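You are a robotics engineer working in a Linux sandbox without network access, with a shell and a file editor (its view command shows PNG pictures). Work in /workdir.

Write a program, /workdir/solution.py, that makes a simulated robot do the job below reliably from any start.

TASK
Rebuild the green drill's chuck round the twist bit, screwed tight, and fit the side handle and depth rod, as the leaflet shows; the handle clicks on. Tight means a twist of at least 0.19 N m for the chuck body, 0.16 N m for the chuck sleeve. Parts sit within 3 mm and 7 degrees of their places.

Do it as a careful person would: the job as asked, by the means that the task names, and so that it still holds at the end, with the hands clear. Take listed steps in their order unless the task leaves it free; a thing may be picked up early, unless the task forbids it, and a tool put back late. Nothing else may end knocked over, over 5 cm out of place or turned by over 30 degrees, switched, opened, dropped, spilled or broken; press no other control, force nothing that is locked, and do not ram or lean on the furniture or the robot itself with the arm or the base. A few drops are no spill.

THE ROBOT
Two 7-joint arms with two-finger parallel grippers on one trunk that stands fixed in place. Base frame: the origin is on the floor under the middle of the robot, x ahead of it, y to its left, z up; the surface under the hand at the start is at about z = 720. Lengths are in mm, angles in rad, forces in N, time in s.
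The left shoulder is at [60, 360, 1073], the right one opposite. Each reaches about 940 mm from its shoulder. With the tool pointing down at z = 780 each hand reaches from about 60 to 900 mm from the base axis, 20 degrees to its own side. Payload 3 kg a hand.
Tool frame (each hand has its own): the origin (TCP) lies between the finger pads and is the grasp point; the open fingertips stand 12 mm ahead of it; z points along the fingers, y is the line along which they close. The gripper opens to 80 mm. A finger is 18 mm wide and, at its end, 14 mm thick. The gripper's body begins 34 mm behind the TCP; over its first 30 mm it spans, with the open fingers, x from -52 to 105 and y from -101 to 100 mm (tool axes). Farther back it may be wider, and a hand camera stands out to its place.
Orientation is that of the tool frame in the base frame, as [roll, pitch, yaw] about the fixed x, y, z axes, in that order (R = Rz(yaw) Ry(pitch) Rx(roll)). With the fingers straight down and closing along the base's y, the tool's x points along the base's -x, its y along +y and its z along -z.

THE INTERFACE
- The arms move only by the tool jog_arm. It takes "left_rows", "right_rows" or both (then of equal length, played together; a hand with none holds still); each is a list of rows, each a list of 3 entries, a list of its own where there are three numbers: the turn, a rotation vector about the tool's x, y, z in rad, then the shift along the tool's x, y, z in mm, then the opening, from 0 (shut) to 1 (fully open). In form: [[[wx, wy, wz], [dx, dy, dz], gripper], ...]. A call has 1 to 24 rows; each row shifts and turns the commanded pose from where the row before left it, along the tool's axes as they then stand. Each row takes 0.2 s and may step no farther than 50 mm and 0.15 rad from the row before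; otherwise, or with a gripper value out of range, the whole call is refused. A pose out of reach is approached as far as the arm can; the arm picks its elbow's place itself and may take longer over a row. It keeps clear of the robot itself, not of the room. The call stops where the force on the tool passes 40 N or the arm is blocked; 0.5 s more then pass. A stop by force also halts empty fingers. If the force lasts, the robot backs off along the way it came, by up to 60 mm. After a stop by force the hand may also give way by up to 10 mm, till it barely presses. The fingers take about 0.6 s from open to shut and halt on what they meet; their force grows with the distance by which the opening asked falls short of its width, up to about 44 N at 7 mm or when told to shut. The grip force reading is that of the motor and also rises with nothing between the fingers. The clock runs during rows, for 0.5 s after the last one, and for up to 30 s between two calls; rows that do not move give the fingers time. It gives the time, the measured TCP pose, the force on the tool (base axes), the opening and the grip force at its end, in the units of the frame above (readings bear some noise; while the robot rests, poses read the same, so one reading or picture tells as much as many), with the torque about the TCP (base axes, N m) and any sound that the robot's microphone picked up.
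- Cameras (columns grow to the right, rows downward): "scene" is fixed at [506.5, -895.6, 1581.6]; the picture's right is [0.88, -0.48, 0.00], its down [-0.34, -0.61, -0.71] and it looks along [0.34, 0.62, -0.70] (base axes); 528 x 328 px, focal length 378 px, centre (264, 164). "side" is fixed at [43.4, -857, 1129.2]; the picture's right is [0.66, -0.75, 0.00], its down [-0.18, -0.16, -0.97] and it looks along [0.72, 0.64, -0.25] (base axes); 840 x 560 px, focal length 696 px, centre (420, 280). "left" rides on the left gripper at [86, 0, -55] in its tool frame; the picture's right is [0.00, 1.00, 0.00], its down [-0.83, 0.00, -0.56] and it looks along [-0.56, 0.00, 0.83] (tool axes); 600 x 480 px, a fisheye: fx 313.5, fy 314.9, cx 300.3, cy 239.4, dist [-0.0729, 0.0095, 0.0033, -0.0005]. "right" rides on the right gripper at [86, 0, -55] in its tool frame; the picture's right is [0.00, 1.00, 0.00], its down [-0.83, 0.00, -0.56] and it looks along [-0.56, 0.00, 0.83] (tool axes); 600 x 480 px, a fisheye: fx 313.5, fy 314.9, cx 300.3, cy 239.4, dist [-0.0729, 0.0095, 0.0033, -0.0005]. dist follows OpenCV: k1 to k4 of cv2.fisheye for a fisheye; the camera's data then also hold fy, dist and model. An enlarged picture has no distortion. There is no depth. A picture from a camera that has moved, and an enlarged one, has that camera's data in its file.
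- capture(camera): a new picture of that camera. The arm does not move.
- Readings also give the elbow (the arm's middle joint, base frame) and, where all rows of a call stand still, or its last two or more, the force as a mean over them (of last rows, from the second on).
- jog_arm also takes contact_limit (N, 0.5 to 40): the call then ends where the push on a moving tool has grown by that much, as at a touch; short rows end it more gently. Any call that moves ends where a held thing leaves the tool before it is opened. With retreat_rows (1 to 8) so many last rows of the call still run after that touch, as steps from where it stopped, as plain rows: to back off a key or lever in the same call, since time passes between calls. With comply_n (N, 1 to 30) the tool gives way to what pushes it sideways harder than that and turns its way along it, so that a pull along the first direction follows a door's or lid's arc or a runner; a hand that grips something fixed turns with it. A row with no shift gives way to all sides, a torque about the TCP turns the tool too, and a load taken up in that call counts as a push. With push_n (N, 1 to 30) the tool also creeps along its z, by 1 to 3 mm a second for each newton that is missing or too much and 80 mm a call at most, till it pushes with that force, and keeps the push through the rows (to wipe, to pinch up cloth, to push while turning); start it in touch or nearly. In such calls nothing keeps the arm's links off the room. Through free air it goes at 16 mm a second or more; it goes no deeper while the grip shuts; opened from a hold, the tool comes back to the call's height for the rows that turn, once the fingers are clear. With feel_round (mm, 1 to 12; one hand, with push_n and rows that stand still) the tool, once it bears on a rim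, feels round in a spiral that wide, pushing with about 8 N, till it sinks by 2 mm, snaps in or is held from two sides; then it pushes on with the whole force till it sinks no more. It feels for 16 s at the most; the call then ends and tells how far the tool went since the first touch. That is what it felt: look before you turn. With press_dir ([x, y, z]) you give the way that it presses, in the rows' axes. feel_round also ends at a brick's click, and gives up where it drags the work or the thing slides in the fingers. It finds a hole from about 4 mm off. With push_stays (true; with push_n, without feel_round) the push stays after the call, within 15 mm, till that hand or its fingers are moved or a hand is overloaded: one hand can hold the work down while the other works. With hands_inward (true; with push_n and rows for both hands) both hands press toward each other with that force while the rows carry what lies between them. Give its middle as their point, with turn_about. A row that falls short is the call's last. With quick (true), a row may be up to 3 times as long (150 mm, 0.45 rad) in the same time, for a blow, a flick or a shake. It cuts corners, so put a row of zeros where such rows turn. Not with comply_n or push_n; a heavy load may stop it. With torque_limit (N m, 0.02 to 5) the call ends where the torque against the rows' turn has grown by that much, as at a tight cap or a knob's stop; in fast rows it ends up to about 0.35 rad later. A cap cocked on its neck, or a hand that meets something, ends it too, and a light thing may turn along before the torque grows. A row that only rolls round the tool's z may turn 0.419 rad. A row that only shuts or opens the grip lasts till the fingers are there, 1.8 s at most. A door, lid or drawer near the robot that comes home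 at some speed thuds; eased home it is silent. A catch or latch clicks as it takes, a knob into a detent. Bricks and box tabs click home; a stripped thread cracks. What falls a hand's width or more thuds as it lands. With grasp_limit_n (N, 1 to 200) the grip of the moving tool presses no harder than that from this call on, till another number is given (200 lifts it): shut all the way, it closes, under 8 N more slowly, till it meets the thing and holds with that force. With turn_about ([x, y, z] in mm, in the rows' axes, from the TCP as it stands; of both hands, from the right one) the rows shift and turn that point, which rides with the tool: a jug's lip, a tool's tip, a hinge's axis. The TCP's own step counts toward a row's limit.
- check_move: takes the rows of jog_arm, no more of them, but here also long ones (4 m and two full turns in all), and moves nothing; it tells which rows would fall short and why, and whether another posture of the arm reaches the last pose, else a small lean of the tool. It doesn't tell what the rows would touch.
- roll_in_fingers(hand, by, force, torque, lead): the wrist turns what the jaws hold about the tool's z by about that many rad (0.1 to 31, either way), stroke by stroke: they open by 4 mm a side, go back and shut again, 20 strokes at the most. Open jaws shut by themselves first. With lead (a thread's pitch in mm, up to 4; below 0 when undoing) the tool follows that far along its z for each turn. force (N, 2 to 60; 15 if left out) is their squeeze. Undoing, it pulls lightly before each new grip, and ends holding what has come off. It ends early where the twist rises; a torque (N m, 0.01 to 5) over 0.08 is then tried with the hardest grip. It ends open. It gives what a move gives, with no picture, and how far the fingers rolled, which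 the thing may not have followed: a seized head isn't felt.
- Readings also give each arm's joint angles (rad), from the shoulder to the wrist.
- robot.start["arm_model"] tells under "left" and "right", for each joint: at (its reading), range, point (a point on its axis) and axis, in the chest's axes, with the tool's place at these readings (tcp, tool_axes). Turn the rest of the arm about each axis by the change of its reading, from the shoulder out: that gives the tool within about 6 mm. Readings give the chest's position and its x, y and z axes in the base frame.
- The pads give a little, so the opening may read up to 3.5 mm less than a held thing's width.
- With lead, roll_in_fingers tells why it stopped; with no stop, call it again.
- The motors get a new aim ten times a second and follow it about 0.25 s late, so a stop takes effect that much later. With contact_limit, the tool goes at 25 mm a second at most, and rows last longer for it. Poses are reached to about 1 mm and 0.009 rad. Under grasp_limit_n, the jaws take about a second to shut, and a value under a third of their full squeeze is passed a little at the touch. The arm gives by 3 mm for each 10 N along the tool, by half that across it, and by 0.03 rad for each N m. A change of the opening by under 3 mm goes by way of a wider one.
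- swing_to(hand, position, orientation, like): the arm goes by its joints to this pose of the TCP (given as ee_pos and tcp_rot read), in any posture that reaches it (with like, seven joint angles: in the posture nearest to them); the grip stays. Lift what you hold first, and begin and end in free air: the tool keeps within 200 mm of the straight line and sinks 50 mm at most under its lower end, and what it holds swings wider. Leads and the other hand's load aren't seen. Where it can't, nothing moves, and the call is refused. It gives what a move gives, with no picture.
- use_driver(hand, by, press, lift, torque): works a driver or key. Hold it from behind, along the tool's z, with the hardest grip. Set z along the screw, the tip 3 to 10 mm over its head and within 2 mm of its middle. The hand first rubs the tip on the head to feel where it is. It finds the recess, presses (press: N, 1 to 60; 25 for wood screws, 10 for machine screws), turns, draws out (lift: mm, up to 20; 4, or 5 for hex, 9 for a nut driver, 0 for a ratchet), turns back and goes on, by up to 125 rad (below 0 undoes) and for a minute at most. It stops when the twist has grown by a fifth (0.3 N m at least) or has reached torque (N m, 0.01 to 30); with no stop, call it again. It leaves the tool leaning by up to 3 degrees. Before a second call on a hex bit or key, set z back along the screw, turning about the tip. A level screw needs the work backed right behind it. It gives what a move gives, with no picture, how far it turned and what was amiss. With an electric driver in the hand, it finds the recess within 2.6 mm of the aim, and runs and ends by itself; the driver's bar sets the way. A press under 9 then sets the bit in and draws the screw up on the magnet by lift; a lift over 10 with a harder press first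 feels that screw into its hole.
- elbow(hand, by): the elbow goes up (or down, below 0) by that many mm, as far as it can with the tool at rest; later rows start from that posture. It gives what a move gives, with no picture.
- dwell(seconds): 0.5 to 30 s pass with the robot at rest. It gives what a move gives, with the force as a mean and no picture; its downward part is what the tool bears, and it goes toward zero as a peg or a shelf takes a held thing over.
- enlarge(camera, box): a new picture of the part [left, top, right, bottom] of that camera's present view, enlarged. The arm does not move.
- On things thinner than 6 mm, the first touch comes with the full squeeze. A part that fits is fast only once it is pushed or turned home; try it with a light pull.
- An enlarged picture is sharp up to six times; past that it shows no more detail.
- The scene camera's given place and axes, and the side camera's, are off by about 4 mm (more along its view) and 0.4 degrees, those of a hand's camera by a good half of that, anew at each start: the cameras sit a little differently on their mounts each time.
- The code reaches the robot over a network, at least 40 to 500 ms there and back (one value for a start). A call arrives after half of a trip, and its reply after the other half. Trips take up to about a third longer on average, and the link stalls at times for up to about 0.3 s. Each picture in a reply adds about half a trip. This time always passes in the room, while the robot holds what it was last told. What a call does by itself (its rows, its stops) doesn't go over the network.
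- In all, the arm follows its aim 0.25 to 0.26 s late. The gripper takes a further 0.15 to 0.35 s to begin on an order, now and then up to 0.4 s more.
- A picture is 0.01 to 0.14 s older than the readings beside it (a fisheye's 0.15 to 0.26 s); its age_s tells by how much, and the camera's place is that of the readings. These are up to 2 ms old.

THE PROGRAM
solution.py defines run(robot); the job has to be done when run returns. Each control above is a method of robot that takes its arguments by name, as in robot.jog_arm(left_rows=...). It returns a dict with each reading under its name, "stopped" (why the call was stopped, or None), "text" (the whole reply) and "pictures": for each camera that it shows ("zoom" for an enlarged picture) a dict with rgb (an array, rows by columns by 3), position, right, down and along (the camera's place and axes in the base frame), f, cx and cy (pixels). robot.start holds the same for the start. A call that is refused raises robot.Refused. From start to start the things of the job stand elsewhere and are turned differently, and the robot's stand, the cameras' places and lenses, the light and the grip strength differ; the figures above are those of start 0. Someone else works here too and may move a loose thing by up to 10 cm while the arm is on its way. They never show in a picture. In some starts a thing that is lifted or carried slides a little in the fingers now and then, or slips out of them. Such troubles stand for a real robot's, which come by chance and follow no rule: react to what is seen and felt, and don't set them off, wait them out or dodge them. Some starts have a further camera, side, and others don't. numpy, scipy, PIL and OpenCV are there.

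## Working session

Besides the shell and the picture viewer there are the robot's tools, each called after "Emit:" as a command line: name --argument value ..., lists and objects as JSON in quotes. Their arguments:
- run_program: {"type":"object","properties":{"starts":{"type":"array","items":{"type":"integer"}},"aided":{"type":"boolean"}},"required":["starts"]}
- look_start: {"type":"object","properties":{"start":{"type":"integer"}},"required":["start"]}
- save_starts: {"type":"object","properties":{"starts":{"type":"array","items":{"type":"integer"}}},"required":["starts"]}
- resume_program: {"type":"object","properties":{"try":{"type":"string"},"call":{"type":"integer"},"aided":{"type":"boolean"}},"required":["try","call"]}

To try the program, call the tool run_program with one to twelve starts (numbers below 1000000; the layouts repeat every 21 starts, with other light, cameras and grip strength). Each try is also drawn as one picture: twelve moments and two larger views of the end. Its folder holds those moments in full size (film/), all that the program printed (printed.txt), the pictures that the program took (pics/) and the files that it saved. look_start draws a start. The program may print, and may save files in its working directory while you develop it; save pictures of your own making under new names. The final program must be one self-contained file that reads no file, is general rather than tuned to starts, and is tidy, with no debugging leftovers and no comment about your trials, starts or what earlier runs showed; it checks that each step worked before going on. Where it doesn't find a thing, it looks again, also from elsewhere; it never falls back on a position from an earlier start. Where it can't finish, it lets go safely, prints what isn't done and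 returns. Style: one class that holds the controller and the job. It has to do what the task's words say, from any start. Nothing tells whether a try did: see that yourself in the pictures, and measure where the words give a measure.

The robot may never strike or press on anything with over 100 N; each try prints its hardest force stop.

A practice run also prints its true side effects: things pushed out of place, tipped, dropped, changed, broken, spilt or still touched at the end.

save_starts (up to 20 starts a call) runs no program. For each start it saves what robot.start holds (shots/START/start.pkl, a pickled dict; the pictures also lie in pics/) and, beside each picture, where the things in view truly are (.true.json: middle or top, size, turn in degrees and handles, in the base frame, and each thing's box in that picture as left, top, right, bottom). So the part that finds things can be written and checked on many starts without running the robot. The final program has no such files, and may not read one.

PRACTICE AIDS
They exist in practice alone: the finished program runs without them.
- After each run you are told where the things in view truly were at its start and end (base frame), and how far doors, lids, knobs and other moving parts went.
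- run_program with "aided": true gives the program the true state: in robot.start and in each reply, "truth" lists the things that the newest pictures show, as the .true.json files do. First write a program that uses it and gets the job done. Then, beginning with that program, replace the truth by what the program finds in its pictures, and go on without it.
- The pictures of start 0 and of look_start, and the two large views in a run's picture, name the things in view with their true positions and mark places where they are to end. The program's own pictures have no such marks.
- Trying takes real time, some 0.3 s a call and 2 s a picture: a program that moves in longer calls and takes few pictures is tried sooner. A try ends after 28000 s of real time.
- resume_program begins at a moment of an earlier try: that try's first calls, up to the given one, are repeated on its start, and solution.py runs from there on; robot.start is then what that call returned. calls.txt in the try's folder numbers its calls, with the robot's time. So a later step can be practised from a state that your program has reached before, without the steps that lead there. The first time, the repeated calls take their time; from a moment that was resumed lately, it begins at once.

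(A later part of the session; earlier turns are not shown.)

```bash
cd /workdir; ls; wc a.py b.py; cat solution.py; cat build.sh; cat ed.py
```

```text
__pycache__
a.py
b.py
ba1.py
base.py
build.sh
core.py
dev.py
e1.py
e2.py
e3.py
ed.py
ed1.py
ed2.py
ed3.py
ed4.py
ef.py
exp.py
f1.py
f2.py
f3.py
g1.py
g2.py
g3.py
g4.py
h1.py
h2.py
h3.py
i0.py
i1.py
i2.py
i3.py
i4.py
i5.py
i6.py
i7.py
i8.py
ik.py
j1.py
j2.py
job.py
l1.py
lib.py
main.py
mont.py
old
p1.py
p2.py
p3.py
p4.py
p5.py
p6.py
p7.py
pics
pl.sh
q4.py
r1.py
runs
s1.py
s2.py
s3.py
shots
solution.py
st1.py
start0
steps.py
t1.py
t2.py
t3.py
tmp
tr.py
v1.py
v2.py
  720  5153 36458 a.py
  861  5710 47750 b.py
 1581 10863 84208 total
import sys; sys.path.insert(0,'/workdir')
import dev, e2
def run(robot):
    dev.go(robot,job=e2.Droppy)
#!/bin/bash
cd /workdir; cat a.py b.py > main.py; python -m pyflakes main.py 2>/dev/null; python -c "import main"
def sub(s,old,new):
    assert s.count(old)==1,(s.count(old),old)
    return s.replace(old,new)
def between(s,start,end,new):
    i=s.index(start); j=s.index(end,i); return s[:i]+new+s[j:]
a=open('/workdir/a.py').read(); b=open('/workdir/b.py').read()
def save(a,b):
    open('/workdir/a.py','w').write(a); open('/workdir/b.py','w').write(b)
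```

```bash
cd /workdir; head -c 29000 a.py
```

```text
"""Rebuilds the drill's chuck round the twist bit and fits the side handle and the depth rod.

Lengths are in mm and angles in rad. A pose is a 4 x 4 matrix; a hold is the pose of a part in the
tool's frame. Things are found as patches in the hand cameras' pictures and measured by fitting
their edges. A part that no hand can take straight to its place is set down and gripped anew.
"""
from functools import partial
from itertools import islice, product
from types import SimpleNamespace as Record

import cv2
import numpy as np
from scipy.sparse.csgraph import shortest_path
from scipy.spatial import ConvexHull, cKDTree
from scipy.spatial.transform import Rotation as Rot

DEG = np.pi / 180
UP = np.array([0.0, 0.0, 1.0])
DOWN = np.diag([-1.0, 1.0, -1.0])
SIDE = {'right': 1, 'left': -1}
TABLE = 720.0
PAD = 3.8                   # the pads' middle along the tool's z
LEAST_ROOM = 3.0            # what the hand keeps from things that it is not to touch


# ---------------------------------------------------------------- poses

def pose(p=(0, 0, 0), turn=(0, 0, 0)):
    T = np.eye(4)
    T[:3, :3] = turn if np.ndim(turn) == 2 else Rot.from_rotvec(turn).as_matrix()
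    T[:3, 3] = p
    return T


def upright(p=(0, 0, 0), yaw=0.0):
    return pose(p, yaw * UP)


def inv(T):
    return np.linalg.inv(T)


def apply(T, X):
    return np.asarray(X, float) @ T[:3, :3].T + T[:3, 3]


def shifted(T, by):
    return pose(by) @ T


def raised(T, by):
    return shifted(T, by * UP)


def turned(T, centre, turn):
    return pose(centre, turn) @ shifted(T, -np.asarray(centre))


def yaw_of(T):
    return np.arctan2(T[1, 0], T[0, 0])


def wrap(a, period=2 * np.pi):
    return (a + period / 2) % period - period / 2


def gap(A, B):
    """The distance and the angle between two poses."""
    return np.linalg.norm(A[:3, 3] - B[:3, 3]), Rot.from_matrix(A[:3, :3].T @ B[:3, :3]).magnitude()


def swing(a, b):
    """The shortest turn from the direction a to the direction b, as a rotation vector."""
    axis = np.cross(a, b)
    size = np.linalg.norm(axis)
    return (axis / size if size > 1e-9 else np.array([0.0, 1.0, 0.0])) * np.arctan2(size, np.dot(a, b))


def tool_at(p, yaw=0.0, lean=0.0, back=PAD):
    """A tool pose with p between the pads. The camera sits opposite to yaw; the fingers lean toward yaw."""
    R = Rot.from_euler('ZY', [yaw, -lean]).as_matrix() @ DOWN
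    return pose(np.asarray(p, float) - back * R[:, 2], R)


def wrist_yaw(hand, T):
    """The yaw of one or more tool poses, within that wrist's range."""
    middle = SIDE[hand] * 62 * DEG
    return middle + wrap(np.arctan2(-T[..., 1, 0] - T[..., 0, 1], T[..., 1, 1] - T[..., 0, 0]) - middle)


def split(hand, T):
    """A tool pose as position, lean (a rotation vector) and yaw."""
    return np.r_[T[:3, 3], swing(-UP, T[:3, 2]), wrist_yaw(hand, T)]


def line(hand, A, B, step, turn, eased=False):
    """The poses after A on the straight way to B; if eased, they close up toward both ends."""
    a = split(hand, A)
    d = split(hand, B) - a
    n = max(np.linalg.norm(d[:3]) / step, (np.linalg.norm(d[3:6]) + abs(d[6])) / turn, 0.1)
    n = int(np.ceil(1.5 * n + 1 if eased else n))
    s = np.arange(1, n + 1) / n
    s = s * s * (3 - 2 * s) if eased else s
    return [pose(v[:3], v[3:6]) @ upright(yaw=v[6]) @ pose(turn=DOWN) for v in a + np.outer(s, d)]


# ---------------------------------------------------------------- shapes
# A shape has convex solids, whose outline is seen, and marks: edges on its faces. An edge is
# sampled as rows of point, direction and the normal of its face.

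def lathe(*profile, at=(0, 0)):
    a = np.arange(48) * np.pi / 24
    return np.vstack([np.c_[at[0] + r * np.cos(a), at[1] + r * np.sin(a), np.full(48, z)] for r, z in profile])


def mirrored(*corners):
    return np.array([(x, s * y, z) for x, y, z in corners for s in (-1, 1)], float)


def block(lo, hi):
    return np.array(list(product(*zip(lo, hi))), float)


def circle(r, z, n, at=(0, 0), flank=False, normal=UP):
    a = (np.arange(n) + 0.5) * 2 * np.pi / n
    out = np.c_[np.cos(a), np.sin(a), np.zeros(n)]
    return np.c_[r * out + (*at, z), np.cross(UP, out), out if flank else np.tile(normal, (n, 1))]


def segment(a, b, n, normal=UP):
    a, b = np.array(a, float), np.array(b, float)
    along = np.linspace(0.15, 0.85, n)[:, None]
    return np.c_[a + along * (b - a), np.tile(np.r_[(b - a) / np.linalg.norm(b - a), normal], (n, 1))]


def polygon(corners, n, normal=UP):
    return np.vstack([segment(a, b, n, normal) for a, b in zip(corners, np.roll(corners, -1, 0))])


def rectangle(lo, hi, z, n, flank=False):
    E = polygon([(lo[0], lo[1], z), (hi[0], lo[1], z), (hi[0], hi[1], z), (lo[0], hi[1], z)], n)
    return np.c_[E[:, :6], np.cross(E[:, 3:6], UP)] if flank else E


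def creases(solid, step):
    hull, found = ConvexHull(solid), []
    for i, k in np.ndindex(hull.neighbors.shape):
        a, b = solid[np.delete(hull.simplices[i], k)]
        n, m = hull.equations[[i, hull.neighbors[i, k]], :3]
        if i < hull.neighbors[i, k] and n @ m < 0.98 and np.linalg.norm(a - b) > 2.5:
            found.append(segment(a, b, int(np.linalg.norm(a - b) / step), n + m))
    return np.vstack(found)


def shape(solids=(), marks=(), step=1.5, floor=-np.inf):
    """step: the spacing of the outline's samples; floor: the height under which it is hidden."""
    marks = np.vstack(marks) if len(marks) else np.zeros((0, 9))
    points = np.vstack([*solids, marks[:, :3]])
    return Record(solids=list(solids), marks=marks, step=step, floor=floor, points=points,
                  middle=(points.min(0) + points.max(0)) / 2, size=np.ptp(points, axis=0).max(),
                  long_axis=np.ptp(points, axis=0).argmax())


def sunk(form, depth):
    """A shape that stands that deep in a hole."""
    return shape(form.solids, step=form.step, floor=depth + 1) if depth else form


def finger_edges(width, side):
    ends = np.array([[(7.91, 9.6, 10.22), (8.49, 9.41, -4.6)], [(9.04, 8.1, -4.82), (-8.88, 8.1, -4.87)],
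                     [(8.51, 0, -4.6), (8.49, 9.41, -4.6)], [(-8.46, -0.11, -4.88), (-8.88, 8.1, -4.87)],
                     [(5.85, -0.21, 12.33), (8.34, 14.18, 10.8)], [(8.34, 14.18, 10.8), (8.21, 14.45, -5.25)]])
    return np.vstack([segment(a, b, 14, (1, 0, 0)) for a, b in (ends + (0, width / 2, 0)) * (1, side, 1)])


def finger_solids(width):
    """The fingers and the near part of the gripper's body, as the hand's camera sees them."""
    w = width / 2
    tip = block((-9.3, w - 0.5, -5.5), (9.3, w + 15, 12.8))
    shank = np.vstack([block((-9.5, w + 7.5, -5), (9.5, w + 17, -5)), block((-12, w + 15, -36), (12, w + 32, -22))])
    return [s * (1, side, 1) for s in (tip, shank) for side in (-1, 1)] + [block((-25, -60, -60), (25, 60, -34))]


def hand_boxes(width):
    """Boxes round the two fingertips, the fingers, the gripper's body, its camera and the wrist, in the tool's frame."""
    w = width / 2
    finger = np.array([[(-8.5, w, -5), (8.5, w + 14.5, 12.3)], [(-9.5, w + 8, -13), (9.5, w + 21, -5)],
                       [(-10, w + 10, -34), (10, w + 27, -13)]])
    rest = [[(-25, -103, -112), (25, 103, -34)], [(-30, -70, -112), (30, 70, -60)],
            [(-15, 40, -130), (15, 103, -112)], [(-52, -22, -90), (-25, 22, -46)],
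            [(72, -16, -90), (96, 16, -49.5)], [(96, -16, -90), (111, 16, -64)], [(25, -10, -108), (74, 10, -70)],
            [(0, -70, -152), (55, -20, -108)], [(25, -92, -152), (80, -45, -108)], [(-47, -24, -280), (47, 24, -108)],
            [(-24, -47, -280), (24, 47, -108)], [(-37, -37, -280), (37, 37, -108)]]
    return np.array([np.sort(box * (1, side, 1), 0) for box in finger for side in (-1, 1)] + rest)


# The drill's frame lies on top of its collar, with x along the pistol grip.
NOSE_HEIGHT = 220.0
LANE, TABLE_EDGE = -125.0, -250.0       # along the drill's y: the open strip in front of it, and where the table ends
NOSE = shape(marks=[circle(4.9, 16.9, 24), circle(8.9, 3.85, 30, flank=True), circle(8.9, 0, 24, flank=True),
                    circle(19.55, 0, 60, flank=True), circle(21.4, -1.8, 60, flank=True),
                    circle(21.4, -21.9, 60, flank=True), circle(26.9, -21.9, 50, flank=True)])
PLATE = block((-71, -58, -220), (188, 73, -204))
PLATE_SCREWS = [(175, -45), (-56, -45), (175, 59), (-56, 59)]
DRILL = shape(marks=[np.delete(rectangle(PLATE[0], PLATE[-1], -204, 24), np.s_[48:72], 0), NOSE.marks[::3],
                     *[circle(5, -203, 10, at) for at in PLATE_SCREWS[:3]]])
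DRILL_BULK = [lathe((9, 0), (5, 17)), lathe((27, -22), (21.4, 0)),
              lathe((28, -22), (38, -60), (42, -85), (42, -204)), block((30, -24, -204), (160, 24, -135)),
              block((-45, 33, -204), (45, 60, -60)), block((65, 20, -204), (180, 72, -160))]

# The leaflet's frame lies in the middle of its lower edge, with y toward its back.
PAGE = np.array([(-210, 0, 0), (210, 0, 0), (210, 134, 265), (-210, 134, 265)], float)
LEAFLET = shape(marks=[polygon(PAGE, 30, (0, -0.89, 0.45))])
LEAFLET_BULK = np.vstack([PAGE, PAGE[:2] + (0, 193, 0)])

# Each part's frame lies in the middle of its foot (the handle's: under its ring, x toward the lug).
RING_TOP, LUG = 18.3, 39.8
HANDLE = shape(
    [lathe((28.85, 0), (28.85, RING_TOP)), block((27, -7.4, 0), (47.5, 7.4, RING_TOP)),
     block((-46, -9, 0), (-27, 9, RING_TOP)),
     lathe((10, 42), (14.9, 48), (14.9, 134), (12, 138))[:, ::-1] * (-1, 1, 1) + (0, 0, 15)],
    [circle(21.65, RING_TOP, 60), circle(3.3, RING_TOP, 16, (LUG, 0)),
     circle(21.65, 0, 60, normal=-UP), circle(3.3, 0, 16, (LUG, 0), normal=-UP)], step=3)

BODY_TOP, SLOT, SLOT_DEPTH = 33.0, 9.15, 15.0
SLOTS = [rectangle((4.86, -3.3), (13.44, 3.3), BODY_TOP, 7) @ np.kron(np.eye(3), upright(yaw=k * 120 * DEG)[:3, :3])
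         for k in range(3)]
FACE = shape(marks=[circle(3.3, BODY_TOP, 20), circle(14.3, BODY_TOP, 36), *SLOTS])
BODY = shape([lathe((18.4, 0), (19.4, 1), (19.4, 8)), lathe((15.2, 8), (15.2, 32), (14.3, BODY_TOP))],
             [FACE.marks[:56]], step=2)

SLEEVE = shape([lathe((20.5, 0), (21.3, 1.5), (21.3, 21), (14.06, 36))],
               [circle(10.67, 36, 40), circle(14.06, 36, 40)], step=2)

JAW = shape([mirrored((3, 2, 0), (-3, 2, 0), (4, 3, 1.2), (-4, 3, 1.2), (4, 3, 16), (-4, 3, 16)),
             mirrored((4, 3, 16), (4, 3, 18.3), (-3.6, 3, 16), (-6, 0.8, 16), (-0.6, 3, 30.7), (-3.6, 3, 30.7),
                      (-6, 0.8, 30.7), (-1.25, 2.3, 32), (-2.5, 2.3, 32), (-4.9, 0.6, 32))], step=0.6)
CREASED_JAW = shape(JAW.solids, [creases(solid, 0.9) for solid in JAW.solids], JAW.step)

FLUTED = 0.05               # the least flicker of brightness along the bit's flutes
BIT = shape([lathe((2.6, 0), (2.87, 0.5), (2.87, 91), (0.3, 93))], step=1.2)
ROD = shape([lathe((2.6, 0), (2.96, 0.5), (2.96, 124.5), (2.6, 125)), lathe((7.5, 30), (7.5, 42))], step=1.2)

# The rack's frame lies in the middle of its top, with x along the rows of holes.
RACK_HEIGHT = 34.0
RACK_BULK = block((-85, -45, -RACK_HEIGHT), (85, 45, 0))
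HOLES = [(-50, -25, -9), (0, -25, -9), (50, -25, -9), (0, 25, -28), (60, 25, -29)]
RACK_SCREWS = [(75, 0), (-75, 0)]
BURR = lathe((3, 0), (3, 32), at=(-60, 25))
RACK = shape([solid + hole for form, hole in zip((JAW, JAW, JAW, BIT, ROD), HOLES) for solid in form.solids],
             [rectangle(RACK_BULK[0], RACK_BULK[-1], 0, 24), rectangle(RACK_BULK[0], RACK_BULK[-1], -RACK_HEIGHT, 20, True),
              *[circle(4.5, 1, 10, at) for at in RACK_SCREWS]], step=4, floor=1)


def edges(form, eye, hiders=()):
    """The edges of a shape that are seen from eye: rows of point and direction."""
    look = form.middle - eye
    look /= np.linalg.norm(look)
    right = np.cross(look, (0.31, 0.52, 0.79))
    right /= np.linalg.norm(right)
    plane = np.c_[right, np.cross(look, right)]

    def flat(X):
        return (X - eye) @ plane / np.maximum((X - eye) @ look, 1)[:, None]

    def outside(E, hull):
        return (flat(E[:, :3]) @ hull.equations[:, :2].T + hull.equations[:, 2]).max(1) > 1e-3

    hulls = [ConvexHull(flat(s)) for s in form.solids]
    found = [form.marks[((eye - form.marks[:, :3]) * form.marks[:, 6:]).sum(1) > 0, :6]]
    for solid, hull in zip(form.solids, hulls):
        corner = solid[hull.vertices]
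        side = np.roll(corner, -1, 0) - corner
        length = np.linalg.norm(side, axis=1)
        s = np.arange(form.step / 2, length.sum(), form.step)
        i = np.searchsorted(np.cumsum(length), s)
        along = side[i] / length[i, None]
        E = np.c_[corner[i] + along * (s - np.cumsum(length)[i] + length[i])[:, None], along]
        for other in hulls:
            if other is not hull:
                E = E[outside(E, other)]
        found.append(E[E[:, 2] > form.floor])
    E = np.vstack(found)
    for solid in hiders:
        E = E[outside(E, ConvexHull(flat(solid)))]
    return E


# ---------------------------------------------------------------- fitting shapes to pictures

def view_of(picture, camera, hiders=()):
    """A picture with its lens, its camera's pose and the solids that may hide a part of it."""
    return Record(log=cv2.GaussianBlur(np.log(picture['rgb'].astype(np.float32) + 12), (0, 0), 1), camera=camera,
                  f=(picture['f'], picture.get('fy') or picture['f']), dist=picture.get('dist'),
                  centre=(picture['cx'], picture['cy']), hiders=list(hiders), maps={})


def pixels(view, x, y, z):
    """The column and the row of points that are given in the camera's frame."""
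    scale = 1 / np.maximum(z, 1)
    if view.dist is not None:
        r = np.hypot(x, y) * scale + 1e-9
        scale = scale * np.arctan(r) * np.polyval([*view.dist[::-1], 1], np.arctan(r) ** 2) / r
    return x * scale * view.f[0] + view.centre[0], y * scale * view.f[1] + view.centre[1]


def project(view, X):
    return np.stack(pixels(view, *np.moveaxis(apply(inv(view.camera), X), -1, 0)), -1)


def seen_edges(view, form, T):
    hiders = [apply(inv(T), s) for s in view.hiders]
    return edges(form, apply(inv(T), view.camera[:3, 3]), hiders)


def in_picture(view, E, T):
    """Where edges lie in a picture, their normals, and which of them are inside it."""
    uv = project(view, apply(T, E[:, :3]))
    along = project(view, apply(T, E[:, :3] + 0.05 * E[:, 3:])) - uv
    along /= np.linalg.norm(along, axis=1, keepdims=True) + 1e-12
    inside = ((uv > 4) & (uv < np.array(view.log.shape[1::-1]) - 4)).all(1)
    return uv, along[:, ::-1] * (1, -1), inside


def scale_at(view, form, T):
    return view.f[0] / np.linalg.norm(apply(T, form.middle) - view.camera[:3, 3])


def nearest_edges(view, uv, normal, reach):
    """The offset along each normal to the best edge within reach pixels, and that edge's strength."""
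    s = np.arange(-int(reach) - 2, int(reach) + 3.0)
    across = np.linspace(-3, 3, 5)[:, None] * (normal[:, None, None, ::-1] * (1, -1))
    at = (uv[:, None, None] + s[:, None, None] * normal[:, None, None] + across - 0.5).astype(np.float32)
    at = at.reshape(len(uv), -1, 2)
    colour = cv2.remap(view.log, at[..., 0], at[..., 1], cv2.INTER_LINEAR, borderMode=cv2.BORDER_REPLICATE)
    colour = colour.reshape(len(uv), len(s), 5, 3).mean(2)
    slope = np.linalg.norm(colour[:, 2:] - colour[:, :-2], axis=2)
    before, here, after = slope[:, :-2], slope[:, 1:-1], slope[:, 2:]
    merit = ((here >= before) & (here >= after)) * np.minimum(here, 0.25) * np.exp(-1.4 * (s[2:-2] / reach) ** 2)
    best = np.arange(len(uv)), merit.argmax(1)
    a, b, c = before[best], here[best], after[best]
    offset = s[2:-2][best[1]] + np.clip(0.5 * (a - c) / (a - 2 * b + c - 1e-9), -0.5, 0.5)
    return offset, (merit[best] > 0) * np.clip((b - 0.02) / 0.06, 0, 1)


def fit(views, form, T, spread, about=None, reaches=(1.2, 0.8, 0.5, 0.3, 0.2), slack=0.0):
    """Refines the pose T of a shape. spread: how far it may be off (shift, turn) in the frame about;
    slack: by how much each view may show it thicker or thinner than it is.

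    Returns the pose and the share of the shape's edges that the pictures bear out."""
    about = upright(apply(T, form.middle)) if about is None else about
    spread = np.asarray(spread, float)

    def placed(x):
        return about @ pose(*(x * spread).reshape(2, 3)) @ inv(about) @ T

    x, share, unit = np.zeros(6), 0.0, np.eye(6 + len(views))
    for reach in reaches:
        found = []
        for view, own in zip(views, unit[6:, 6:]):
            E = seen_edges(view, form, placed(x))
            uv, normal, inside = in_picture(view, E, placed(x))
            if inside.sum() >= 8:
                E, uv, normal, scale = E[inside], uv[inside], normal[inside], scale_at(view, form, T)
                moved = [project(view, apply(placed(x + 1e-3 * e), E[:, :3])) - uv for e in np.eye(6)]
                slopes = np.c_[1e3 * (moved * normal).sum(2).T, np.tile(slack * scale * own, (len(E), 1))]
                far = max(3.0, reach * scale)
                found.append((slopes, *nearest_edges(view, uv, normal, far), np.full(len(E), far)))
        if not found:
            return T, 0.0
        J, miss, weight, size = map(np.concatenate, zip(*found))
        step = np.zeros(len(unit))
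        for _ in range(12):
            w = 0.3 * weight / (1 + (4 * (miss - J @ step) / size) ** 2) ** 1.5
            step = np.linalg.solve(J.T @ (J * w[:, None]) + unit, J.T @ (w * miss) - x @ unit[:6])
        x = x + step[:6]
        share = np.mean(np.minimum(2 * weight, 1) * (abs(miss - J @ step) < 0.6 * size))
    return placed(x), share


def edge_maps(view, blur):
    """How clear an edge each pixel of a blurred picture shows, for each of 12 directions; the rim reads 0."""
    if blur not in view.maps:
        soft = cv2.GaussianBlur(view.log, (0, 0), blur) * blur
        x, y = cv2.Sobel(soft, -1, 1, 0), cv2.Sobel(soft, -1, 0, 1)
        products = np.stack([np.einsum('uvc,uvc->uv', *pair) for pair in ((x, x), (x, y), (y, y))])
        products[:, [0, -1]] = products[:, :, [0, -1]] = 0
        c, s = np.cos(np.arange(12) * np.pi / 12), np.sin(np.arange(12) * np.pi / 12)
        view.maps[blur] = np.tanh(abs(np.tensordot(np.float32(np.c_[c * c, 2 * c * s, s * s]), products, 1)) ** 0.5)
    return view.maps[blur]


def matches(views, form, starts, grain, *spans):
    """Each start pose, shifted by up to each span either way to where its edges match best; the best first."""
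    shifts = np.zeros((1, 3))
    for span in np.array(spans, float):
        n = int(np.ceil(np.linalg.norm(span) / grain))
        shifts = (shifts[:, None] + np.linspace(-1, 1, 2 * n + 1)[:, None] * span).reshape(-1, 3)
    merit = np.zeros((len(starts), len(shifts)))
    for view in views:
        maps = edge_maps(view, max(1, round(0.6 * grain * scale_at(view, form, starts[0]))))
        moves = np.float32(shifts @ view.camera[:3, :3]).T[..., None]
        for i, T in enumerate(starts):
            E = seen_edges(view, form, T)
            E = E[in_picture(view, E, T)[2]]
            if len(E) < 8:
                continue
            E = E[::1 + len(E) // 150]
            direction = np.round(np.arctan2(*in_picture(view, E, T)[1].T[::-1]) * 12 / np.pi).astype(int) % 12
            u, v = pixels(view, *(np.float32(apply(inv(view.camera) @ T, E[:, :3])).T[:, None] + moves))
            merit[i] += maps.take(np.ravel_multi_index((direction, v.astype(int), u.astype(int)), maps.shape, 'clip')).mean(1)
    return [shifted(starts[i], shifts[merit[i].argmax()]) for i in np.argsort(-merit.max(1))]


def search(*arguments):
    return matches(*arguments)[0]


def yawed(form, T, degrees):
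    """The pose T turned about the upright through the shape's middle by each of the angles."""
    return [turned(T, apply(T, form.middle), a * DEG * UP) for a in degrees]


def search_level(views, form, T, grain, span, yaws=(0,)):
    """Searches round the pose T in its level plane."""
    return search(views, form, yawed(form, T, yaws), grain, (span, 0, 0), (0, span, 0))


def refit_hold(views, part, T, hold):
    """The hold of a part in the tool at T as the views show it; it may have slid and swung between the pads."""
    down = T[:3, 1] * T[2, 1] - UP
    down /= np.linalg.norm(down)
    pads = pose(apply(T, (0, 0, PAD)), np.c_[np.cross(T[:3, 1], down), T[:3, 1], down])
    grain, thin = max(0.5, part.form.step / 2), part.long and part.round
    notch = 3 * grain / np.linalg.norm(apply(hold, part.skin), axis=1).max()
    fits = []
    for span, turn in ((1.5, 0), (12, 6 * DEG), (12, 24 * DEG))[int(thin):]:
        turns = notch * np.arange(-round(turn / notch), round(turn / notch) + 1)
        starts = [shifted(turned(T @ hold, pads[:3, 3], a * T[:3, 1]), (span > 2) * 3 * down) for a in turns]
        P = search(views, part.form, starts, grain, (0.5 + 0.1 * span) * pads[:3, 0], span * down)
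        P, share = fit(views, part.form, P, (0.5, 0.4, 3, 0.03, 0.02 if thin else 0.04, 0.03), pads, slack=0.2 * thin)
        fits.append((share - 0.05 * len(fits), inv(T) @ P))
        if share > 0.75:
            break
    share, seen = max(fits, key=lambda entry: entry[0])
    return seen if share > 0.45 else hold


# ---------------------------------------------------------------- finding things on the table

CELL = 2.0
CHART = np.stack(np.meshgrid(np.arange(500, 1000, CELL), np.arange(-680, 540, CELL), [0.0], indexing='ij'), -1)[:, :, 0]


def chart(view, z, bulk=()):
    """A wide view redrawn on the heights z, as the colour's departure from the wood's; nan where hidden."""
    free = np.zeros(view.log.shape[:2], np.uint8)
    cv2.circle(free, tuple(int(c) for c in view.centre), int(0.98 * view.f[0]), 1, -1)
    free[int(0.85 * len(free)):] = 0
    for solid in (*view.hiders, *bulk):
        cv2.fillConvexPoly(free, cv2.convexHull(project(view, solid).astype(np.int32)), 0)
    uv = (project(view, CHART + np.multiply.outer(z, UP)) - 0.5).astype(np.float32)
    colour = cv2.remap(view.log, uv, None, cv2.INTER_LINEAR)
    colour[cv2.remap(free, uv, None, cv2.INTER_NEAREST) == 0] = np.nan
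    return colour - np.nanmedian(colour[20:170], (0, 1))


def strongest(views, z, tint, size):
    """The place on the level z that is most strongly tinted over about size mm."""
    level = sum(np.clip(np.nan_to_num(chart(view, z) @ tint), 0, 0.5) for view in views)
    level = cv2.GaussianBlur(level, (0, 0), size / CELL)
    return CHART[np.unravel_index(level.argmax(), level.shape)] + z * UP


def unlike_wood(colour, shade=0.0):
    """How surely a colour, given as its departure from the wood's, is that of steel or black plastic."""
    grey = colour[..., 2] - colour[..., 0]
    return np.clip(np.maximum((grey - 0.05) / 0.1, (3 * grey - colour.mean(-1) - shade - 0.25) / 0.4), 0, 1)


def patches(view, form, starts, bulk, ground):
    """Poses in which a part would cover a dark or grey patch of a wide view, with their scores.

    ground: for each cell of the chart, how far over the table a part would lie there; nan where it can't."""
    found, charts = [], {}
    for T in starts:
        middle = apply(T, form.middle)
        z = round(middle[2])
        if z not in charts:
            colour = chart(view, z + np.nan_to_num(ground), bulk)
            colour[np.isnan(ground)] = np.nan
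            shade = cv2.medianBlur(np.clip(128 - 100 * np.nan_to_num(colour.mean(2)), 0, 255).astype(np.uint8), 61)
            charts[z] = np.nan_to_num(unlike_wood(colour, (shade - 128.0) / 100), nan=0.2).astype(np.float32)
        half = int(np.linalg.norm(np.ptp(form.points, axis=0)) / 2 / CELL) + 10
        stamp = np.zeros((2 * half + 1,) * 2, np.uint8)
        for solid in form.solids:
            corners = np.round((apply(T, solid) - middle)[:, 1::-1] / CELL + half).astype(np.int32)
            cv2.fillConvexPoly(stamp, cv2.convexHull(corners), 1)
        away = cv2.distanceTransform(1 - stamp, cv2.DIST_L2, 3) * CELL
        border = (away > 3 + 0.15 * (z - TABLE)) & (away < 12 + 0.3 * (z - TABLE))
        score = cv2.filter2D(charts[z], -1, stamp / stamp.sum() - border / border.sum()) * ~np.isnan(ground)
        for i, k in np.argwhere((score > 0.25) & (score == cv2.dilate(score, np.ones((15, 15))))):
            found.append((score[i, k], shifted(T, CHART[i, k] - middle * (1, 1, 0) + ground[i, k] * UP)))
    return found


def colours(views, X):
    """The departure from each view's usual colour at the points X."""
    return np.array([cv2.remap(view.log, np.float32(project(view, X)[None] - 0.5), None, cv2.INTER_LINEAR,
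                               borderMode=cv2.BORDER_REPLICATE)[0] - np.median(view.log[::8, ::8], (0, 1)) for view in views])


def flicker(views, P, z):
    """How much the brightness changes along the bit at the pose P, from the height z on."""
    shade = colours(views, apply(P, np.outer(np.arange(z, z + 28, 0.5), UP))).mean(2)
    return np.median(abs(shade[:, 4:] - shade[:, :-4]))


def recognise(views, part, guess, propped):
    """The pose in which near views show a part that lies about like the guess, or None.

    It lies in one of its ways to rest or, if propped, with an end on something."""
    form = CREASED_JAW if part.form is JAW else part.form
    ground, tilt = apply(guess, form.points)[:, 2].min(), 0.15 * propped
    rests = [resting(form, rest[2, :3] + slope * rest[0, :3])
             for rest in part.rests for slope in ((-0.36, -0.18, 0.18, 0.36) if propped else [0])]
    for notches, grain, span, swerve in ((1, 2, 16, 0.26), (1 / 3, 0.6, 2.4, 0.085))[:2 - propped]:
        place = (*apply(guess, form.middle)[:2], ground - TABLE)
        starts = [P for rest in rests for P in yawed(form, shifted(rest, place), headings(part, rest, notches))
                  if not part.long or abs(np.cross(P[:3, form.long_axis], guess[:3, form.long_axis])[2]) < swerve]
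        found = matches(views, form, starts, grain, (span, 0, 0), (0, span, 0))
        guess = found[0]
    spread, reaches = (2, 2, 0.3 + 20 * tilt, tilt, tilt, 0.1), (5, 3.5, 2) * propped + (1.2, 0.8, 0.5, 0.3, 0.3)
    P, share = max((fit(views, form, P, spread, reaches=reaches) for P in found[:1 + 3 * propped]), key=lambda entry: entry[1])
    P = P if propped else raised(P, (guess - P)[2, 3])
    if share < (0.7 if form is HANDLE else 0.45 + tilt):
        return None
    if form is ROD:
        return P if (colours(views, apply(P, np.outer((33, 36, 39), UP))) @ (1, -1, 0)).mean() > 0.3 else None
    if ground < TABLE + 2 * RACK_HEIGHT and unlike_wood(colours(views, apply(P, part.skin))).mean() < 0.5:
        return None
    if form is BIT:
        foot, tip = flicker(views, P, 4), flicker(views, P, 60)
        return None if max(foot, tip) < FLUTED else P @ pose((0, 0, BIT.size), (np.pi, 0, 0)) if foot > tip else P
    return P


# ---------------------------------------------------------------- reach and room

def postures(model, chest, hand, poses):
    """For each tool pose: how far the joints stay from their ends (-1: out of reach), and their places."""
    poses = np.array(poses)
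    lo, hi = np.array(model['range']).T + [[0.06], [-0.06]]
    lo[3], lo[2], hi[2] = 0.47, -0.7, 0.7
    out = poses[:, :2, 3] - model['point'][0][:2]
    q = np.tile([0, 0.7, 0, 1.5, 0, 0.5, 0], (len(poses), 1))
    q[:, 0] = SIDE[hand] * np.arctan2(out[:, 1], out[:, 0])
    q[:, 6] = q[:, 0] - SIDE[hand] * wrist_yaw(hand, poses)
    for _ in range(30):
        q = np.clip(q, lo, hi)
        R, p, axes, points = np.tile(np.eye(3), (len(q), 1, 1)), np.tile(chest, (len(q), 1)), [], []
        for i, (axis, point) in enumerate(zip(np.array(model['axis']), np.array(model['point']))):
            axes.append(R @ axis)
            points.append(R @ point + p)
            R = R @ Rot.from_rotvec(np.outer(q[:, i] - model['at'][i], axis)).as_matrix()
            p = points[-1] - R @ point
        tcp, axes, points = R @ model['tcp'] + p, np.stack(axes, 1), np.stack(points, 1)
        turn = poses[:, :3, :3] @ np.array(model['tool_axes']) @ R.transpose(0, 2, 1)
        miss = np.c_[(poses[:, :3, 3] - tcp) / 300, Rot.from_matrix(turn).as_rotvec()][..., None]
        reached = np.linalg.norm(miss[..., 0], axis=1) < 0.004
        if reached.all():
            break
        J = np.concatenate([np.cross(axes, tcp[:, None] - points) / 300, axes], 2)
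        pull = (J @ miss)[..., 0]
        J = J * ~((q <= lo) & (pull < 0) | (q >= hi) & (pull > 0))[..., None]
        step = (J @ np.linalg.solve(J.transpose(0, 2, 1) @ J + 1e-3 * np.eye(6), miss))[..., 0]
        q = q + step / np.maximum(1, abs(step).max(1, keepdims=True) / 0.3)
    spare = np.maximum(np.minimum(q - lo, hi - q)[:, [3, 5, 6]].min(1), 0)
    return np.where(reached, spare, -1.0), points


def skin(solids, step):
    """Points on the surface of convex solids, about step apart."""
    found = []
    for solid in solids:
        for a, b, c in solid[ConvexHull(solid).simplices]:
            n = int(np.linalg.norm([b - a, c - a], axis=1).max() / step) + 2
            s, t = np.array(np.triu_indices(n + 1)) / n
            found.append(a + np.outer(s, b - a) + 
```

```bash
cd /workdir; tail -c +28900 a.py
```

```text
       s, t = np.array(np.triu_indices(n + 1)) / n
            found.append(a + np.outer(s, b - a) + np.outer(1 - t, c - a))
    X = np.vstack(found)
    return X[np.unique(np.round(X / step), axis=0, return_index=True)[1]]


def distance(T, boxes, points):
    """The least distance, up to 25 mm, from boxes that ride at T to the points; below 0 if one is inside."""
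    X = apply(inv(T), points)
    X = X[((X > boxes.min((0, 1)) - 25) & (X < boxes.max((0, 1)) + 25)).all(1), None]
    beyond = np.maximum(boxes[:, 0] - X, X - boxes[:, 1])
    return np.sqrt((np.maximum(beyond, 0) ** 2).sum(2).min(initial=625)) or beyond.max(2).min()


def lowest(T, boxes):
    """The height of the lowest corner of boxes that ride at T."""
    return T[2, 3] + (boxes * T[2, :3]).min(1).sum(1).min()


def room(T, boxes, points):
    """The room that boxes have at T among the points and over the table, which they may come nearer to."""
    return min(max(0, distance(T, boxes, points)), LEAST_ROOM + (lowest(T, boxes) - TABLE) / 2.5)


def cheapest_route(nodes, length, cost):
    """The cheapest chain from the first node to the second. A leg is costed only once it looks worth it."""
    weight = np.array([[length(a, b) for b in nodes] for a in nodes])
    costed = set()
    while True:
        total, before = shortest_path(weight, indices=1, return_predecessors=True)
        if np.isinf(total[0]):
            return None
        chain = [0]
        while chain[-1] != 1:
            chain.append(before[chain[-1]])
        legs = set(zip(chain, chain[1:])) - costed
        if not legs:
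            return [nodes[i] for i in chain[1:]]
        for i, k in legs:
            weight[i, k] = weight[k, i] = weight[i, k] + cost(nodes[i], nodes[k])
            costed |= {(i, k), (k, i)}


# ---------------------------------------------------------------- the parts

def grips(point, width, leans=(0,), yaws=(0, 180), back=PAD, final=False, rest=pose()):
    """Ways to grip a part from above when it lies as in rest. With a final one it can be put in its place."""
    return [Record(pose=inv(rest) @ tool_at(apply(rest, point), yaw * DEG, lean * DEG, back), width=width, final=final,
                   rough=False) for yaw in yaws for lean in leans]


def resting(form, up):
    """The pose of a part on the table with its direction up upward, its length along x and its middle over the origin."""
    T = pose(turn=swing(np.array(up) / np.linalg.norm(up), UP))
    T = upright(yaw=-np.arctan2(*T[1::-1, form.long_axis].round(6))) @ T
    return shifted(T, (*-apply(T, form.middle)[:2], TABLE - apply(T, form.points)[:, 2].min()))


def headings(part, P, notches=1.0):
    """The angles in degrees, so many notches apart, by which a part at the pose P can be turned to look different."""
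    return [0] if part.round and abs(P[2, 2]) > 0.9 else np.arange(0, 360, notches * part.notch)


def tips_at(p, yaw, lean):
    """A tool pose with the fingertips' lowest edge just over the point p."""
    T = tool_at((0, 0, 0), yaw * DEG, lean * DEG)
    return shifted(T, p + 0.3 * UP - apply(T, (8.5 * np.sign(lean), 0, 12.3)))


def low_grips(rest, point, width, final=False):
    """Grips on a thin part that lies in the pose rest: the fingertips reach the table beside the point."""
    poses = [inv(rest) @ tips_at((*apply(rest, point)[:2], TABLE), yaw, lean)
             for yaw in (0, 180) for lean in (-52, -30, 0, 30)]
    return [Record(pose=T, width=width, final=final and T[2, 2] < 0.1, rough=False) for T in poses]


def by_pads_only(choice, points):
    """The grips with which only the pads touch a part."""
    return [grip for grip in choice if distance(grip.pose, hand_boxes(grip.width)[2:], points) > 2]


def rough_grips(part):
    """Grips from all sides on a part as it lies. It may turn between the fingers as they shut."""
    X, found = apply(part.pose, part.skin), []
    foot = X[:, 2].min() + 1.2 * (X[:, 2].min() > TABLE + 2 * RACK_HEIGHT)
    along = np.eye(3)[part.form.long_axis] * part.form.size
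    for share, yaw, lean in product((0, -0.3, 0.3), range(0, 360, 20), (-50, -25, 0, 30)):
        point = apply(part.pose, part.form.middle + share * along)
        T = max(tips_at((*point[:2], foot), yaw, lean), tool_at(point, yaw * DEG, lean * DEG), key=lambda T: T[2, 3])
        between = apply(inv(T), X)
        width = 2 * abs(between[abs(between[:, 0]) < 14, 1]).max()
        if width < 66 and not (share and part.round and not part.long):
            found.append(Record(pose=inv(part.pose) @ T, width=width, final=False, rough=True))
    return by_pads_only(found, part.skin)


def new_part(name, form, choice, rests, stands=()):
    """rests: how it may come to lie; stands: how else it can be set down.

    A part's pose is None while it is held or lost; depth is how far it must rise to come out of a hole."""
    points, is_round, is_long = skin(form.solids, 4), form is not HANDLE and form is not JAW, form.size > 60
    return Record(name=name, form=form, skin=points, boxes=np.array([(s.min(0), s.max(0)) for s in form.solids]),
                  grips=by_pads_only(choice, points), rests=rests, stands=[*rests, *stands], round=is_round, long=is_long,
                  notch=6 if is_long else 24, spins=[upright(yaw=a * DEG) for a in range(0, 360, 10 if is_round else 360)],
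                  pose=None, depth=0.0, hole=None, seat=None, last_seen=None)


def new_parts():
    """The handle, the chuck body, the three jaws, the bit, the sleeve and the rod."""
    handle_rests = [resting(HANDLE, up) for up in (UP, (0, 0.26, -1), (0, -0.26, -1))]
    handle = grips((0, 0, 12.5), 57.5, yaws=(180, 160, 200), final=True)
    handle += grips((0, 0, 13), 57.5, (-25, 25), final=True) + grips((0, 0, 12.5), 57.5, yaws=(130, 230, 50, -50))
    handle += grips((-62, 0, 16), 30, (-29, 0, 19)) + grips((-118, 0, 16), 30, (-45, 0, 30))
    for rest in handle_rests[1:]:
        handle += grips((-75, 0, 15), 30, (-28, 0, 18), rest=rest)
    body_rests = [resting(BODY, up) for up in (UP, (1, 0, -0.175), -UP)]
    body = grips((0, 0, 23.5), 30.5, (0, 48), [0], final=True)
    body += grips((0, 0, 23.5), 30.5, (-45, -25, 25, -100, 100, -70, 70), [0]) + grips((0, 0, 5), 38.8, (130, 180, -130), [0])
    sleeve_rests = [resting(SLEEVE, up) for up in (UP, (1, 0, 0), -UP)]
    sleeve = grips((0, 0, 15), 42.5, [-52], [0], 6, True) + grips((0, 0, 16), 42.5, [38], [0], 6)
    sleeve += grips((0, 0, 14), 42.5, (-30, 0, 30, -90, 90, 130, 180, -130), [0])
    jaw_rests = [resting(JAW, up) for up in (UP, (0, 1, 0), (0, -1, 0), (-1, 0, 0), (1, 0, 0.135))]
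    jaw = grips((3, 0, 21.5), 6, final=True) + grips((4.5, 0, 22.5), 6, (-15, -8, 8, 15), final=True)
    jaw += grips((-0.9, 0, 21), 9.8, (-12, 0, 12), (90, 270))
    for rest, width in zip(jaw_rests[1:], (9.8, 9.8, 6, 6)):
        jaw += low_grips(rest, (-0.9, 0, 16.5), width)
    bit_rest, rod_rest = resting(BIT, (1, 0, 0)), resting(ROD, (1, 0, -0.055))
    bit = grips((0, 0, 72), 6, (35, 42, 50), [0], final=True) + low_grips(bit_rest, (0, 0, 66), 6, final=True)
    rod = grips((0, 0, 114), 6, (38, 45, 52), [0], final=True) + low_grips(rod_rest, (0, 0, 106), 6, final=True)
    return [new_part('side handle', HANDLE, handle, handle_rests, [resting(HANDLE, (1, 0, 0))]),
            new_part('chuck body', BODY, body, body_rests), *[new_part('chuck jaw', JAW, jaw, jaw_rests) for _ in range(3)],
            new_part('twist bit', BIT, bit, [bit_rest]), new_part('chuck sleeve', SLEEVE, sleeve, sleeve_rests),
            new_part('depth rod', ROD, rod, [rod_rest])]
```

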